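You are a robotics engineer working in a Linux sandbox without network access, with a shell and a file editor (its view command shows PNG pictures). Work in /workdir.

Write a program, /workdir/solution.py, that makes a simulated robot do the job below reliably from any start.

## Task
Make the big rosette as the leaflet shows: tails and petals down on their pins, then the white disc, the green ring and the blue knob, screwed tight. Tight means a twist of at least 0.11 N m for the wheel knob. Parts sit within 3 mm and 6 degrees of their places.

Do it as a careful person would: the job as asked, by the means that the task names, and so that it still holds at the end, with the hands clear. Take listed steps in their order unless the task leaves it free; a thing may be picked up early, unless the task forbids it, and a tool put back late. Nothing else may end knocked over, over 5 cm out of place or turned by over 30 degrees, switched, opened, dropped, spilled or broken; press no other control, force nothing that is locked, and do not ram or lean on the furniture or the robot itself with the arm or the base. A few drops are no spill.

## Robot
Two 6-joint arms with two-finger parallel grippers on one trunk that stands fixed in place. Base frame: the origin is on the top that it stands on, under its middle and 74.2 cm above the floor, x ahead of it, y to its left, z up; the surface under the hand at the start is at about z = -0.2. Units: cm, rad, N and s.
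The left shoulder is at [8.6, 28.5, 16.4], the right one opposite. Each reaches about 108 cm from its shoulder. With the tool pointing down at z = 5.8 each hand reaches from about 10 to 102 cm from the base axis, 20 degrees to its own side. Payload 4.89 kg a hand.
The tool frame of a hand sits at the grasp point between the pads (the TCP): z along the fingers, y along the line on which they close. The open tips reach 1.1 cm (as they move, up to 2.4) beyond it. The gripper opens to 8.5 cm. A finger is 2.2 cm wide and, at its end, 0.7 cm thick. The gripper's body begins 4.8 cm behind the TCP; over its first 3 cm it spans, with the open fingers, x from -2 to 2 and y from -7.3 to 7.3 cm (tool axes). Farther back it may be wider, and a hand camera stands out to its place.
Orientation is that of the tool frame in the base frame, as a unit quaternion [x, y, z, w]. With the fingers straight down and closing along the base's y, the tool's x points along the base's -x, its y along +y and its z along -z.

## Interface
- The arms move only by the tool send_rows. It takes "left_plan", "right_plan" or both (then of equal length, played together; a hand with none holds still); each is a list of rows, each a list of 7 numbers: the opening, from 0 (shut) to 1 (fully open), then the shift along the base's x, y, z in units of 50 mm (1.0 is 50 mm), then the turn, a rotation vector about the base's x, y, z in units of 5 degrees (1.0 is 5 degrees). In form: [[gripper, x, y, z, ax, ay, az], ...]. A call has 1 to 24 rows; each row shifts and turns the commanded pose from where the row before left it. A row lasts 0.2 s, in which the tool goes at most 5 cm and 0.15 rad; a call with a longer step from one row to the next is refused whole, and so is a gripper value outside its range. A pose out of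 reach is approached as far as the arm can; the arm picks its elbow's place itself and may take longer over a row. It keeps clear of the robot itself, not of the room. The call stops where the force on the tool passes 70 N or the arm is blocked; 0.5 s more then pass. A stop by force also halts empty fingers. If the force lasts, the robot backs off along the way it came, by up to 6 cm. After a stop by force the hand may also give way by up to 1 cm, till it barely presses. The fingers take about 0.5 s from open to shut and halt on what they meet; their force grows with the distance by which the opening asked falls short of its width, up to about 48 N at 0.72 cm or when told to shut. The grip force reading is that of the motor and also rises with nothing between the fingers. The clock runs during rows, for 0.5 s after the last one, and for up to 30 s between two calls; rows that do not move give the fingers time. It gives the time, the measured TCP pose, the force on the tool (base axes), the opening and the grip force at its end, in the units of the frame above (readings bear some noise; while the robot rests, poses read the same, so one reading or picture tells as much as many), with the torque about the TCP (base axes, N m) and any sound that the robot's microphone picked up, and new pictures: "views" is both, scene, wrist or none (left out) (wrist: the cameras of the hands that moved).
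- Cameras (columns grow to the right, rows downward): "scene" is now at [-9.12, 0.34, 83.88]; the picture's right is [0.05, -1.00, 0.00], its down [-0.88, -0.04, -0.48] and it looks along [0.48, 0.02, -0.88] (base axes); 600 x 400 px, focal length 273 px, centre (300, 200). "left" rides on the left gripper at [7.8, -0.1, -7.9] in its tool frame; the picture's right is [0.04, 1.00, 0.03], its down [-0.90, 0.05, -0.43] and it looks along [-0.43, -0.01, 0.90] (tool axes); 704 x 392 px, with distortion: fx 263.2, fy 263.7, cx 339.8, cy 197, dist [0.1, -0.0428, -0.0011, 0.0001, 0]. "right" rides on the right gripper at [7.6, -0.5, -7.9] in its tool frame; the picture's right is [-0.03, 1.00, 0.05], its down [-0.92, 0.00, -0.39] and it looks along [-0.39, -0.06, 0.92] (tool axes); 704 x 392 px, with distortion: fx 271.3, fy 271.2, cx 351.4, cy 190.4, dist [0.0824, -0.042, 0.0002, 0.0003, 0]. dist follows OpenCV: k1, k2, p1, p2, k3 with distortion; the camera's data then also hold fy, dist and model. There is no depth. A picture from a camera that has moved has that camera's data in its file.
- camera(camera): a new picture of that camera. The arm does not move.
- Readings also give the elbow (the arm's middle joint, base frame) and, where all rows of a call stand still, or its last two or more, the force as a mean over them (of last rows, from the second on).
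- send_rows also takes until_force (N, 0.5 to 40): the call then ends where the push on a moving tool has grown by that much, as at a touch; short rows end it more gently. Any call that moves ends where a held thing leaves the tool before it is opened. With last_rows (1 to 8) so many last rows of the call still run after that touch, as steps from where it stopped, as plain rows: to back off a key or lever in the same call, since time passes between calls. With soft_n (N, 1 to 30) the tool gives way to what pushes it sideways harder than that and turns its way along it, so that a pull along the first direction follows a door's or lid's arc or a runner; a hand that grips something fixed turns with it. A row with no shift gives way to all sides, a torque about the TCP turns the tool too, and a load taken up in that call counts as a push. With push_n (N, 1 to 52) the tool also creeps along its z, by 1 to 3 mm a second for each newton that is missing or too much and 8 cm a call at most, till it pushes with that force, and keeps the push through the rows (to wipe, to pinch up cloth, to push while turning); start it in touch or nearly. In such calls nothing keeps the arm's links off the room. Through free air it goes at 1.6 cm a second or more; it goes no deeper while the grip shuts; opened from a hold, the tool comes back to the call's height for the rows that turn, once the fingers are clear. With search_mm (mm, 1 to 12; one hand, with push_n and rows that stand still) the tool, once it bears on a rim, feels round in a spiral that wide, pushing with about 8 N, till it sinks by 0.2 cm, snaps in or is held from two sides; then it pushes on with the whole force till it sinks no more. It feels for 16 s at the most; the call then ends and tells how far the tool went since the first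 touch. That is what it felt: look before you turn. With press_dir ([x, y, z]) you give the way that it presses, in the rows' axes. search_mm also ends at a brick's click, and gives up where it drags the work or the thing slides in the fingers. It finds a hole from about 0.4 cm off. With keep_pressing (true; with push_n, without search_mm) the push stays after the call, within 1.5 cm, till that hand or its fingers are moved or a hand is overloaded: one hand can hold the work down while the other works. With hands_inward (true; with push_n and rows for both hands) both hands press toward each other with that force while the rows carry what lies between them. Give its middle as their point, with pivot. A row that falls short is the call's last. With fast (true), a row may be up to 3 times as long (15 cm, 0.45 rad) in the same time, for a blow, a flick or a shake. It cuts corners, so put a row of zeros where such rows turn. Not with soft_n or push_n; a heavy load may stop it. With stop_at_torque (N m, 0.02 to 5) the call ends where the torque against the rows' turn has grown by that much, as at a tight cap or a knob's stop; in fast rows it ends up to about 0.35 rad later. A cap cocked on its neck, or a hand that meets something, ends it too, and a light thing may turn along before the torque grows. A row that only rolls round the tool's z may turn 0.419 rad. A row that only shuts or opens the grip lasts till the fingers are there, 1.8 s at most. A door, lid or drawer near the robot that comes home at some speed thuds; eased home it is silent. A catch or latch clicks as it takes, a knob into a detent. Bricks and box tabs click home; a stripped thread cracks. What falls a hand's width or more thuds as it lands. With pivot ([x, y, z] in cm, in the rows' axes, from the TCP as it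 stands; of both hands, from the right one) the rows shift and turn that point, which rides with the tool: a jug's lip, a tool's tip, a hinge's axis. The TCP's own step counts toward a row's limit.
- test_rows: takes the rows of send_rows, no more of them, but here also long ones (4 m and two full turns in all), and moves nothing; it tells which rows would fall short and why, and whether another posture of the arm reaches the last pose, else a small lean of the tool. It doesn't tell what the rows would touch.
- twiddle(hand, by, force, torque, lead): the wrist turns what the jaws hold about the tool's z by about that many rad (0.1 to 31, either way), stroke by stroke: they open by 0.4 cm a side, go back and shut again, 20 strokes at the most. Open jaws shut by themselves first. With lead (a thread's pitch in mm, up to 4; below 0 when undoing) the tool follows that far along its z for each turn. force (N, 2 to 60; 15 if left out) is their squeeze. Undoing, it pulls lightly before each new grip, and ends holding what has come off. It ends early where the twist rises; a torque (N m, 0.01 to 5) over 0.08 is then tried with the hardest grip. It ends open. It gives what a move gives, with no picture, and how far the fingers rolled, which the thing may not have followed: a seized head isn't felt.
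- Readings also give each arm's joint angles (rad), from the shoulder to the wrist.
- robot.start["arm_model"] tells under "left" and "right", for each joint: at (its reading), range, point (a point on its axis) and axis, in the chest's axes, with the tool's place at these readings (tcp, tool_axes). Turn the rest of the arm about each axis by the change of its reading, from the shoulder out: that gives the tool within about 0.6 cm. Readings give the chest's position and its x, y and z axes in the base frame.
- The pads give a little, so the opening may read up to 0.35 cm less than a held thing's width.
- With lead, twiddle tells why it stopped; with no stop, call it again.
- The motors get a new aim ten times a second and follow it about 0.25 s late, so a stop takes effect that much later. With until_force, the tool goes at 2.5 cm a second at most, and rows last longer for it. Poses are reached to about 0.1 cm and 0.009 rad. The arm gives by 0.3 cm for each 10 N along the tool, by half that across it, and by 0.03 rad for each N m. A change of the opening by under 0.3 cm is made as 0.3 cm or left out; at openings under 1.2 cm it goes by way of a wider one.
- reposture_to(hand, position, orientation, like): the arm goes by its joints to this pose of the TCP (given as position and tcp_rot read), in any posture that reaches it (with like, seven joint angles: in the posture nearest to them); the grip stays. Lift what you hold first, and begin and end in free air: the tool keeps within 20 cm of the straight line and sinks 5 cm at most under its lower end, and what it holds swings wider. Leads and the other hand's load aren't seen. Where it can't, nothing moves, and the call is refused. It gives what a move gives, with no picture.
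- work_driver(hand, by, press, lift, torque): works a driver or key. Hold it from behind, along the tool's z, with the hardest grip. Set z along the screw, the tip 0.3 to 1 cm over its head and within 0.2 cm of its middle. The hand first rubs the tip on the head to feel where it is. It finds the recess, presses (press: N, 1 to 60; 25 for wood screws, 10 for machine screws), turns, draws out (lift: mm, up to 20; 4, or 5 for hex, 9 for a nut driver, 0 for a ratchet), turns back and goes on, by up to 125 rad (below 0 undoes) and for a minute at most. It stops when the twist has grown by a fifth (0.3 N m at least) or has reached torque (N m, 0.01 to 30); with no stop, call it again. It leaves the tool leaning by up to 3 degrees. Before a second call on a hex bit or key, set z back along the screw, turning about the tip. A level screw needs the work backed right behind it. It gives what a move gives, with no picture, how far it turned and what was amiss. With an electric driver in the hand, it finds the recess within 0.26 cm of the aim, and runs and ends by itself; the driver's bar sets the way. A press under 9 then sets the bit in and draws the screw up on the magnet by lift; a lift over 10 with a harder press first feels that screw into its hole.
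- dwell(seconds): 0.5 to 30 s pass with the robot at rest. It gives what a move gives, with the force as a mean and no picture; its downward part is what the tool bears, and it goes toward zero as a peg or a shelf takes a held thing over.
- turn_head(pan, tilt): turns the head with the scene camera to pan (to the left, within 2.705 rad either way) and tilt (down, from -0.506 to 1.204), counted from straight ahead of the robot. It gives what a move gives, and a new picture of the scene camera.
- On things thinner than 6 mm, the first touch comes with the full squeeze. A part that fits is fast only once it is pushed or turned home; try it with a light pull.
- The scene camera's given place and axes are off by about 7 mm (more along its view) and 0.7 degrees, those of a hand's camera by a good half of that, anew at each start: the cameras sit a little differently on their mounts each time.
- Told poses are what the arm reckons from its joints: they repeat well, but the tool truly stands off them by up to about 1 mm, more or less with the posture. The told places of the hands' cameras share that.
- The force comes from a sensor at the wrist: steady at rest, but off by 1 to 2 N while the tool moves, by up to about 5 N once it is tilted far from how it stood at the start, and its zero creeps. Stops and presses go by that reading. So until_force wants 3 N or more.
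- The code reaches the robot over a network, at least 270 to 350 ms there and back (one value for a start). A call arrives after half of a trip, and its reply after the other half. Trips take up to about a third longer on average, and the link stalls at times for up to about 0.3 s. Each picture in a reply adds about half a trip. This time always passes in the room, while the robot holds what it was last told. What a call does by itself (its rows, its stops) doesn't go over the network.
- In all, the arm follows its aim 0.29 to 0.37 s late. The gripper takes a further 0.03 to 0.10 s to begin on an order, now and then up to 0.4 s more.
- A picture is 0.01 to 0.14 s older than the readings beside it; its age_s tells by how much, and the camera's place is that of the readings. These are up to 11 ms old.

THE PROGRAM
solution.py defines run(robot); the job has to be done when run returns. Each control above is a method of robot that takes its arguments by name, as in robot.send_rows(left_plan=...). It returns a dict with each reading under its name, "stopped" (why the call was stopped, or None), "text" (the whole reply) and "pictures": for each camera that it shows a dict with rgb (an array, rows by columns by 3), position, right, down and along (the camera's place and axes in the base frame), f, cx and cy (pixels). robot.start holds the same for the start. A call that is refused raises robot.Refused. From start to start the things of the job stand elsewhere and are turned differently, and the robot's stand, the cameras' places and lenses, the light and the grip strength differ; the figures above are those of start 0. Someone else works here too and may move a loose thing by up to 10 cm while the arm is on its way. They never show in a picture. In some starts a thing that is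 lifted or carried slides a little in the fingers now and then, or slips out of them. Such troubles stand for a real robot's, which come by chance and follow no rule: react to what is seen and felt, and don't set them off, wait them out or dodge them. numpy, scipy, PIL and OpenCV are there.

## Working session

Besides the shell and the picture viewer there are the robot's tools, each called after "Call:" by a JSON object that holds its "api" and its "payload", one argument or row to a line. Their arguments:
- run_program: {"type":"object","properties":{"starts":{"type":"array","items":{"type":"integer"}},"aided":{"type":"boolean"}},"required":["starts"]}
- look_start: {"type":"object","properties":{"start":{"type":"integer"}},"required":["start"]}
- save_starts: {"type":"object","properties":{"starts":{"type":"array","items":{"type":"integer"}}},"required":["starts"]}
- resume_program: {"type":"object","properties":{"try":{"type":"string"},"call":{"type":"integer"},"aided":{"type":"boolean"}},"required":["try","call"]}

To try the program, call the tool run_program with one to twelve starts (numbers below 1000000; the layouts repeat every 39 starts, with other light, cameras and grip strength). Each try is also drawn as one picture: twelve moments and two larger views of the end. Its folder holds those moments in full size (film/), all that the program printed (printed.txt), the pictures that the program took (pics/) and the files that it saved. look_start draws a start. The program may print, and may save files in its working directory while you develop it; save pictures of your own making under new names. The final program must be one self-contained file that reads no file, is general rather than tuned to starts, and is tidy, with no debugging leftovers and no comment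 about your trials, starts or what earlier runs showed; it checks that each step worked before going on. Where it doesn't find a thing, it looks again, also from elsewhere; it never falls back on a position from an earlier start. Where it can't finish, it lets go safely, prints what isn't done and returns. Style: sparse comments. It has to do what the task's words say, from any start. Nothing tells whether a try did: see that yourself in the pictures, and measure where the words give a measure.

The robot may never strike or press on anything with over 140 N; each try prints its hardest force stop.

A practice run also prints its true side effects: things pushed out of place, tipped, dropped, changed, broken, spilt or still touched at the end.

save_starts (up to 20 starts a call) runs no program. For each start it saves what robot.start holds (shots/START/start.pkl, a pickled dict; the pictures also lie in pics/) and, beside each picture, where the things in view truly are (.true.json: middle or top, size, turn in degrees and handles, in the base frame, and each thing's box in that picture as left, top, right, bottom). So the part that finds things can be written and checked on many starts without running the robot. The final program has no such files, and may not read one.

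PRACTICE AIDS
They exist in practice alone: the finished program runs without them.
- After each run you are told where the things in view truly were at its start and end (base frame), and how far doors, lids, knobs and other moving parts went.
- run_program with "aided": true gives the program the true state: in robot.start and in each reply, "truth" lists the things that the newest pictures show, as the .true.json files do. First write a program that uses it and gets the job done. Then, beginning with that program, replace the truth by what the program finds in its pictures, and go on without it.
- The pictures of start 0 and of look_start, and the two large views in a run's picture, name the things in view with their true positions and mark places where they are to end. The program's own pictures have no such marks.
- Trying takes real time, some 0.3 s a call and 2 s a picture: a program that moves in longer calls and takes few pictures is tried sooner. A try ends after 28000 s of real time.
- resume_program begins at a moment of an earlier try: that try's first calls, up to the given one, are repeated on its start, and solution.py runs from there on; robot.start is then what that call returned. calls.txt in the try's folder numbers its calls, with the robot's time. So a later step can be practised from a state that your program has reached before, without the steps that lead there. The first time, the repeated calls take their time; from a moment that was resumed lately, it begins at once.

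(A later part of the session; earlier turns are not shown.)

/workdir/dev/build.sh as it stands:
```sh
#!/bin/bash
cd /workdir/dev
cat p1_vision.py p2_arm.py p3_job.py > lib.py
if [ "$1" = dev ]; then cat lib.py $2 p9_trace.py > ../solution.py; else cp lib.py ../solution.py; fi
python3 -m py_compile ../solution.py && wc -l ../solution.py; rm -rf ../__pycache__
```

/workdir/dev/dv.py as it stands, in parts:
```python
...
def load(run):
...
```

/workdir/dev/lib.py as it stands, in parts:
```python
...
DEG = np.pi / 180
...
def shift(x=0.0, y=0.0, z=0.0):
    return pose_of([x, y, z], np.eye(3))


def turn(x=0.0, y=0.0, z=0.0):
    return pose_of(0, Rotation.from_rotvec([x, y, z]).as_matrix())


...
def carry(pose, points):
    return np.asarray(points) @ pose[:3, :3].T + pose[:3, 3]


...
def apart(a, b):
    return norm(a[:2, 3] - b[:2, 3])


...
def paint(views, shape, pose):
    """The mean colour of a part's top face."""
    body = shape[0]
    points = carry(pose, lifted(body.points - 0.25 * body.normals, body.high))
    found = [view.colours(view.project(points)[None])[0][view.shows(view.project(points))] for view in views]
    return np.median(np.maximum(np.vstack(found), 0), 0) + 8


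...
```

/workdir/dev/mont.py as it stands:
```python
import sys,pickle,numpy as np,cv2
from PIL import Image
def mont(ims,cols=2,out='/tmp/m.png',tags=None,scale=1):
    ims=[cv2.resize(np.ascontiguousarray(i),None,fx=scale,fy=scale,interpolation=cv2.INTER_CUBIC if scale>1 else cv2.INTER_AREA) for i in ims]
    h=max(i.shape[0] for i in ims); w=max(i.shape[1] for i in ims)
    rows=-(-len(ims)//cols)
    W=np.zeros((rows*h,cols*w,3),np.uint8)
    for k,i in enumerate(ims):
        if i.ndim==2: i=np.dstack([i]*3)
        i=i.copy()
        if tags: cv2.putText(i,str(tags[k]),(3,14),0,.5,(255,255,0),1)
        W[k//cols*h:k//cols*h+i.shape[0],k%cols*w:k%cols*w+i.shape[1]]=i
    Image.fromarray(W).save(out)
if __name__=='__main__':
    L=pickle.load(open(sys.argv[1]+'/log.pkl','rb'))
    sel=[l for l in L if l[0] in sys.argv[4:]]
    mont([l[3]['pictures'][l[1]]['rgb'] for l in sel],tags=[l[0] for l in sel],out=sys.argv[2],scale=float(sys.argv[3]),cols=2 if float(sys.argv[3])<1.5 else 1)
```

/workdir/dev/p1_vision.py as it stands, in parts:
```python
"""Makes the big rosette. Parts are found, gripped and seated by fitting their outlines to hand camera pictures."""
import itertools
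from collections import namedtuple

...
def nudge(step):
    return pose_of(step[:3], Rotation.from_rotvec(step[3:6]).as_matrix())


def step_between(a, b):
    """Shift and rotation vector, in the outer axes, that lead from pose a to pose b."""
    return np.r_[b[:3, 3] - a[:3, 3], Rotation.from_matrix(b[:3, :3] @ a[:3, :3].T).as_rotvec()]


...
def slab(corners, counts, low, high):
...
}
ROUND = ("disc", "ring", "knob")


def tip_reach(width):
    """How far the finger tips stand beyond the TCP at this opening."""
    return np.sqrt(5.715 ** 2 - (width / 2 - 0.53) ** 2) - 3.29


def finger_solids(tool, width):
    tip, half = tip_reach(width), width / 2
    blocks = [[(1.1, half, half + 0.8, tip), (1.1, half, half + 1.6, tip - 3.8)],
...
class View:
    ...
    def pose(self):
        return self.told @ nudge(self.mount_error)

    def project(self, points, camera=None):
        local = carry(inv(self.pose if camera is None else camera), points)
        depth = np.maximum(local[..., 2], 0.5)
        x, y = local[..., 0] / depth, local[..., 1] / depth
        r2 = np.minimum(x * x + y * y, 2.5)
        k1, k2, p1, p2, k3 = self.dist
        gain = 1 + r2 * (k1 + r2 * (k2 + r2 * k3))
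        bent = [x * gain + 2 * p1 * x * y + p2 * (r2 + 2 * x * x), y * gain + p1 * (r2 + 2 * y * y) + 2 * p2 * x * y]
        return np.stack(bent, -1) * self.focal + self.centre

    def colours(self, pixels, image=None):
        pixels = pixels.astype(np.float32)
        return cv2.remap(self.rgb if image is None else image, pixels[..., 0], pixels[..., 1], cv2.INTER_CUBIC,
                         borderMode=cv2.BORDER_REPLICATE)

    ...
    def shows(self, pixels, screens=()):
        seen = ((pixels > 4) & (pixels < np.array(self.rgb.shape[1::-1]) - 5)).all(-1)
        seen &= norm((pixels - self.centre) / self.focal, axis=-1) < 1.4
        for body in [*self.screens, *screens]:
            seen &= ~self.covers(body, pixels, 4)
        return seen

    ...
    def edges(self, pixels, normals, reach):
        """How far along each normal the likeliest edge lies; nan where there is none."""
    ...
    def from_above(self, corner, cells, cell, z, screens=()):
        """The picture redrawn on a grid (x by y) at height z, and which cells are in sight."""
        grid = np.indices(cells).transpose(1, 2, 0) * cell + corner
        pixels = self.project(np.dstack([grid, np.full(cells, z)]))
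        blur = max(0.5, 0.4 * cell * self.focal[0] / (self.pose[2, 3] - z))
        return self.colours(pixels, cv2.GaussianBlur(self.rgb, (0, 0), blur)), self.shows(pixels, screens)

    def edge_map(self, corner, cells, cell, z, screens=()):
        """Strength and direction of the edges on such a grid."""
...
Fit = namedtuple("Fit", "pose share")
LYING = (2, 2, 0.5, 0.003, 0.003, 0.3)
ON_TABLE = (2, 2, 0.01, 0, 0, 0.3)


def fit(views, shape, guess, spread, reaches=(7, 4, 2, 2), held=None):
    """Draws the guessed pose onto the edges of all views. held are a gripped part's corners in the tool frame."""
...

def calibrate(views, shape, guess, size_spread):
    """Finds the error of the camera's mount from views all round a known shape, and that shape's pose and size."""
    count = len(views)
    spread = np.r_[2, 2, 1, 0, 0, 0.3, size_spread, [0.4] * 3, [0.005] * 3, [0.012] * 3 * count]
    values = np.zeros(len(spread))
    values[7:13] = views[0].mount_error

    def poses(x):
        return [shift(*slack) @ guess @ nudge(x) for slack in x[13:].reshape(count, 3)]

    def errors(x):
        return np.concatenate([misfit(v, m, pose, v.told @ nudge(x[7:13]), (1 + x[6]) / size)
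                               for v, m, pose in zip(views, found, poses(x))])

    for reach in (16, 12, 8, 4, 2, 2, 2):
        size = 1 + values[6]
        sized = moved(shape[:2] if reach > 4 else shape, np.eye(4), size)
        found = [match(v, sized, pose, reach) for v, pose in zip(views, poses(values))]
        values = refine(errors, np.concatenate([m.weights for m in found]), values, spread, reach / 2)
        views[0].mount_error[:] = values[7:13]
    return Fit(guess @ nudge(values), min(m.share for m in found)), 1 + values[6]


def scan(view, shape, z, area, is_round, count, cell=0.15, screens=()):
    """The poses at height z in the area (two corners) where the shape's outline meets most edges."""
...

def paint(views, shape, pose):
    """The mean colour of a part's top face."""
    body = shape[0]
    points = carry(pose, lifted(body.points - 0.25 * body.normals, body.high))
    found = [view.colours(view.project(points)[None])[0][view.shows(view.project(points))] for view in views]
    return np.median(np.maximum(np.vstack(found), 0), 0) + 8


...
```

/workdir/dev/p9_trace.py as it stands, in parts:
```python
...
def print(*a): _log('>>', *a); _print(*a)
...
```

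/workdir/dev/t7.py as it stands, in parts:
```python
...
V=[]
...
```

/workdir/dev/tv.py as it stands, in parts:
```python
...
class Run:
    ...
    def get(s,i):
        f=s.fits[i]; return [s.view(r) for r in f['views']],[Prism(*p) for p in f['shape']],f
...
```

View /tmp/m.png

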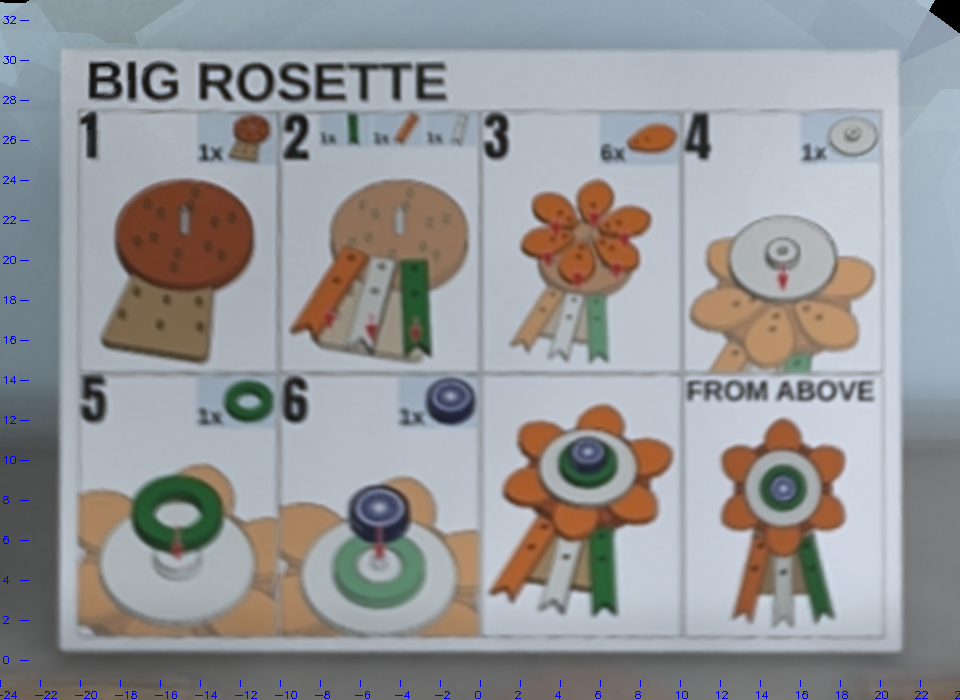

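```bash
cd /workdir
python3 - <<'E'
import sys; sys.path.insert(0,'/workdir/dev')
from tv import *
import json
for s in range(20):
    T={}
    for f in glob.glob(f'/workdir/shots/{s}/pics/*.true.json'):
        for t in json.load(open(f))['things']: T[t['name']]=t
    st=pickle.load(open(f'/workdir/shots/{s}/start.pkl','rb'))
    o=[]
    if 'rosette parts tray' in T:
        t=T['rosette parts tray']; P=inv(shift(*t['centre'])@turn(z=t['yaw']*DEG))
        o=[(np.array(t['size'][:2])/2-.45-abs(carry(P,T[n]['centre'])[:2])-T[n]['size'][0]/2).round(1).tolist() for n in('rosette ring','wheel knob') if n in T]
    print(s,o,np.round(st['left_position']),np.round(st['right_position']),T['big rosette leaflet']['centre'][:2])
R=Run('007_start1'); p=R.calls[-3][2]['pictures']['scene']
for u,v in((193,180),(110,280)):
    d=p['along']+(u-300)/p['f']*p['right']+(v-200)/p['f']*p['down']; print(p['position']+d*(-.6-p['position'][2])/d[2])
for s in (1,2,4,7,9,10):
    R=Run(f'007_start{s}'); o=[]
    for i,f in enumerate(R.fits):
        if 'sightings' in f['who'] and len(f['shape'][0][0])==36:
            if not o: vs,sh,_=R.get(i); v=vs[0]; K=[t for t in v.truth if t['name']=='wheel knob'][0]; med=np.log(np.median(v.rgb[:260].reshape(-1,3),0)+8)
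            if f['share']==0: continue
            c=np.log(paint([v],sh,f['pose'])); o.append((round(float(apart(f['pose'],shift(*K['centre']))),1),round(float(f['share']),2),round(float(c[2]-c[0]),2),round(float(c[2]-c[1]),2)))
    print(s,sorted(o)[0],'false',sorted([x for x in o if x[0]>2],key=lambda x:-x[3])[:2],(med[2]-med[:2]).round(2))
E
```

```text
0 [[0.8, 3.2], [3.0, 8.1]] [66. 40. 26.] [ 59. -20.  26.] [62.9, 8.8]
1 [[4.7, 3.5], [3.0, 3.9]] [52. 20. 25.] [ 61. -33.  29.] [62.7, 1.9]
2 [[3.4, 1.7], [3.4, 1.9]] [41. 23. 34.] [ 53. -19.  29.] [66.0, 7.3]
3 [[1.8, 3.3], [0.4, -8.1]] [59. 33. 27.] [ 63. -10.  23.] [61.2, 9.5]
4 [] [67. 37. 31.] [ 55. -13.  30.] [62.4, 9.8]
5 [[4.2, 2.1], [2.8, 3.9]] [61. 49. 29.] [ 63. -15.  27.] [62.3, 9.0]
6 [[0.9, 4.6]] [48. 41. 33.] [56. -4. 24.] [62.1, 13.3]
7 [[2.4, 3.4], [1.5, 1.7]] [59. 46. 23.] [ 55. -10.  27.] [65.2, 9.9]
8 [[1.8, 1.5], [2.5, -7.4]] [57. 29. 24.] [ 37. -12.  32.] [61.4, 2.5]
9 [[4.3, 2.9], [1.9, 2.3]] [50. 26. 25.] [ 54. -16.  28.] [61.0, 11.6]
10 [[1.7, 4.2], [4.8, 0.6]] [25. 77. 24.] [47.  2. 31.] [61.2, 17.6]
11 [[4.7, 3.6], [1.9, 3.2]] [57. 41. 26.] [ 62. -18.  28.] [63.1, 10.0]
12 [[1.5, 4.2], [0.5, -5.8]] [53. 18. 28.] [ 58. -25.  24.] [65.6, -1.2]
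13 [[3.6, 4.9], [1.4, 0.4]] [47. 30. 25.] [47. -9. 33.] [60.5, 11.8]
14 [[5.5, 4.3], [0.8, 3.1]] [23. 78. 26.] [56.  3. 21.] [60.0, 21.2]
15 [[4.7, 3.7], [1.4, 10.1]] [51. 24. 25.] [ 45. -14.  33.] [63.6, 6.9]
16 [[4.2, 5.7], [-0.0, 5.0]] [44. 17. 33.] [ 52. -22.  30.] [64.0, -0.5]
17 [[2.9, 6.3], [2.0, 7.1]] [62. 37. 25.] [ 53. -18.  25.] [64.8, 6.2]
18 [[2.1, 5.6], [3.4, 3.1]] [57. 27. 28.] [ 54. -16.  26.] [60.6, 8.9]
19 [[3.3, 1.8], [0.3, 3.4]] [39. 27. 34.] [ 53. -17.  28.] [64.0, 8.7]
[75.224 62.105 -0.6  ]
[22.768 72.23  -0.6  ]
1 (0.3, 0.65, 0.1, 0.1) false [(37.7, 0.7, 0.02, 0.07), (20.5, 0.53, -0.13, -0.09)] [-0.28 -0.17]
2 (0.1, 0.93, 0.31, 0.46) false [(18.5, 0.47, -0.24, -0.12), (16.7, 0.71, -0.34, -0.15)] [-0.26 -0.11]
4 (0.1, 0.86, 0.26, 0.24) false [(13.1, 0.47, -0.15, -0.11), (34.1, 0.62, -0.14, -0.24)] [-0.21 -0.16]
7 (0.1, 0.58, 0.1, 0.03) false [(25.2, 0.55, -0.09, -0.14), (31.0, 0.42, -0.12, -0.14)] [-0.27 -0.23]
9 (0.2, 0.65, 0.18, 0.17) false [(10.5, 0.39, -0.08, -0.03), (33.9, 0.52, -0.28, -0.08)] [-0.26 -0.12]
10 (0.1, 0.94, 0.48, 0.39) false [(38.7, 0.65, -0.17, -0.05), (13.5, 0.33, -0.06, -0.08)] [-0.23 -0.2 ]
```

```bash
cd /workdir && python3 - <<'E'
s=open('dev/p1_vision.py').read()
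s=s.replace('import itertools\n','import copy\nimport itertools\n')
s=s.replace('''ROUND = ("disc", "ring", "knob")
''','''ROUND = ("disc", "ring", "knob")

# The leaflet's border and printed grid, and where its view from above shows the three tails.
LEAFLET = [slab([(left, low), (right, low), (right, high), (left, high)], counts, 0, 0)
           for left, right, low, high, counts in ((-21, 21, 0.45, 30.45, (14, 10, 10, 10)),
                                                  (-20.05, 20.05, 1.25, 14.35, (10, 5, 14, 5)),
                                                  (-10.05, 10.05, 1.25, 27.45, (0, 12, 6, 10)),
                                                  (0, 20.05, 1.25, 27.45, (0, 0, 0, 12)))]
DRAWN_TAILS = [np.linspace((15.08 + 1.5 * k, 4.0, 0), (15.08 + 1.85 * k, 2.6, 0), 6) for k in (-1, 0, 1)]
''')
s=s.replace('''    def project(self, points, camera=None):''','''    def seen_from(self, frame):
        view = copy.copy(self)
        view.told, view.screens = inv(frame) @ self.told, [carry(inv(frame), body) for body in self.screens]
        return view

    def project(self, points, camera=None):''')
s=s.replace('''LYING = (2, 2, 0.5, 0.003, 0.003, 0.3)
ON_TABLE = (2, 2, 0.01, 0, 0, 0.3)
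''','''LYING = (2, 2, 0.5, 0.003, 0.003, 0.3)
TILTED = (0.4, 0.4, 1.0, 0.15, 0.15, 0.1)
ON_TABLE = (2, 2, 0.01, 0, 0, 0.3)
''')
s=s.replace('''def calibrate(views''','''def best_of(fits):
    return max(fits, key=lambda found: found.share, default=Fit(np.eye(4), 0.0))


def fit_or_search(views, shape, guess, spread, wider, held=None):
    """The plain fit, unless one from a scattered guess with the wider spread meets clearly more edges."""
    plain = fit(views, shape, guess, spread, held=held)
    if plain.share > 0.85:
        return plain
    scatter = np.random.default_rng(0).normal(size=(12, 6)) * np.linspace(0, 1.5, 12)[:, None] * wider
    other = best_of(fit(views, shape, guess @ nudge(step), wider, (14, 8, 4, 2, 2), held) for step in scatter)
    return other if other.share > plain.share + 0.1 else plain


def calibrate(views''')
s=s[:s.index('def paint(')]+'''def find_leaflet(view, table):
    """The pose of the leaflet's face: x along its foot, y up the page, z toward the reader."""
    fits = []
    for x, angle in itertools.product(range(44, 65, 3), range(-105, -74, 6)):
        face = shift(x, 10, table) @ turn(z=angle * DEG) @ turn(x=60 * DEG)
        fits += [fit([view], LEAFLET, face @ guess, (3, 3, 3, 0.01, 0.1, 0.1), (12, 7, 4, 2))
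                 for guess in scan(view.seen_from(face), LEAFLET, 0, ((-24, -2), (24, 2)), True, 1, 0.4)]
    return best_of(fits)


def paint(views, points):
    """The colour at these points; the paler samples are left out, as they may be glare."""
    samples = np.vstack([view.colours(view.project(points)[None])[0][view.shows(view.project(points))]
                         for view in views])
    samples = np.log(np.maximum(samples, 0) + 8) if len(samples) else np.zeros((1, 3))
    return np.median(samples[np.argsort(np.ptp(samples, axis=1))[len(samples) // 3:]], 0)


def likeness(colour, name):
    """Positive where the colour is the named one."""
    red, green, blue = colour
    return {"blue": blue - max(red, green),
            "green": min(green - red - 0.25, green - blue),
            "orange": min(red - green - 0.2, red - blue - 0.55),
            "white": min(0.5 - abs(red - blue), 0.24 - abs(red - green))}[name]


class Clutter:
    """The strong edges that a view shows around a place, but for those of the known solids."""

    def __init__(self, view, centre, extent, z, known=()):
        self.cell = 0.15 if view.pose[2, 3] - z < 30 else 0.2
        self.corner = centre - extent
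        strength, _, self.seen = view.edge_map(self.corner, (int(2 * extent / self.cell),) * 2, self.cell, z, known)
        inner = cv2.erode(self.seen.astype(np.uint8), np.ones((3, 3))) > 0
        strength = cv2.blur(strength * inner, (3, 3))
        calm = strength < max(0.018, 2.2 * np.median(np.r_[0, strength[inner]]))
        self.distance = np.minimum(cv2.distanceTransform(calm.astype(np.uint8), cv2.DIST_L2, 5) * self.cell, 10)

    def clearance(self, points, unseen):
        cells = np.rint((points[..., :2] - self.corner) / self.cell).astype(int).clip(0, len(self.seen) - 1)
        cells = cells[..., 0], cells[..., 1]
        return np.minimum(self.distance[cells], np.where(self.seen[cells], 10, unseen))
'''
open('dev/p1_vision.py','w').write(s)
E
dev/build.sh dev; cat > dev/t8.py <<'E'
from t7 import *
for v in V[::2]:
    t=time.time(); v.mount_error=v.mount_error*0; f=find_leaflet(v,-.5); T=v.L@shift(0,-9.8)@turn(x=60.4*DEG)
    c=[paint([v],carry(f.pose,p)) for p in DRAWN_TAILS]
    print(v.s,round(f.share,2),step_between(T,f.pose).round(2),round(time.time()-t,1),[[round(float(likeness(x,n)),2) for n in('orange','white','green')] for x in c])
ims=[]
for r,n in (('006_start0',-1),('007_start1',0),('007_start2',0),('007_start7',0),('007_start9',0),('007_start10',0)):
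    R=Run(r); i=[i for i,f in enumerate(R.fits) if f['who']=='find'][n]; v=R.get(i)[0][0]
    C=Clutter(v,np.array([34,24.]),28,.5); col,_=v.from_above(C.corner,C.seen.shape,C.cell,.5); col=np.clip(col*110/col.mean(),0,255).astype(np.uint8)
    col[C.distance==0]=(255,0,0); col[(C.distance>4)&C.seen,2]=255; col[~C.seen]//=3; ims.append(col[::-1,::-1])
mont(ims,3,scale=1.6)
E
python3 dev/t8.py
```

```text
867 ../solution.py
1 0.92 [-0.07 -0.68 -0.01  0.01  0.01  0.02] 3.2 [[0.43, -0.52, -0.88], [-0.35, 0.16, -0.33], [-0.68, -0.24, 0.23]]
2 0.88 [ 0.07 -0.18  0.13 -0.01  0.01 -0.  ] 3.2 [[0.38, -0.89, -0.83], [-0.34, 0.14, -0.35], [-0.71, -0.27, 0.26]]
4 0.89 [ 0.18 -0.54  0.22  0.01  0.01  0.01] 3.1 [[0.44, -0.93, -0.89], [-0.35, 0.2, -0.29], [-0.91, -0.47, 0.46]]
7 0.93 [ 0.11 -0.47  0.38  0.    0.01  0.01] 3.1 [[0.3, -0.41, -0.75], [-0.41, 0.22, -0.23], [-0.78, -0.34, 0.33]]
9 0.9 [-0.99 -0.28  1.38  0.    0.01  0.01] 3.1 [[0.44, -0.67, -0.89], [-0.42, 0.19, -0.3], [-0.82, -0.38, 0.37]]
10 0.94 [-0.56  0.01  0.48  0.01  0.01  0.  ] 3.2 [[0.28, -0.65, -0.73], [-0.47, 0.2, -0.21], [-0.86, -0.42, 0.41]]
```

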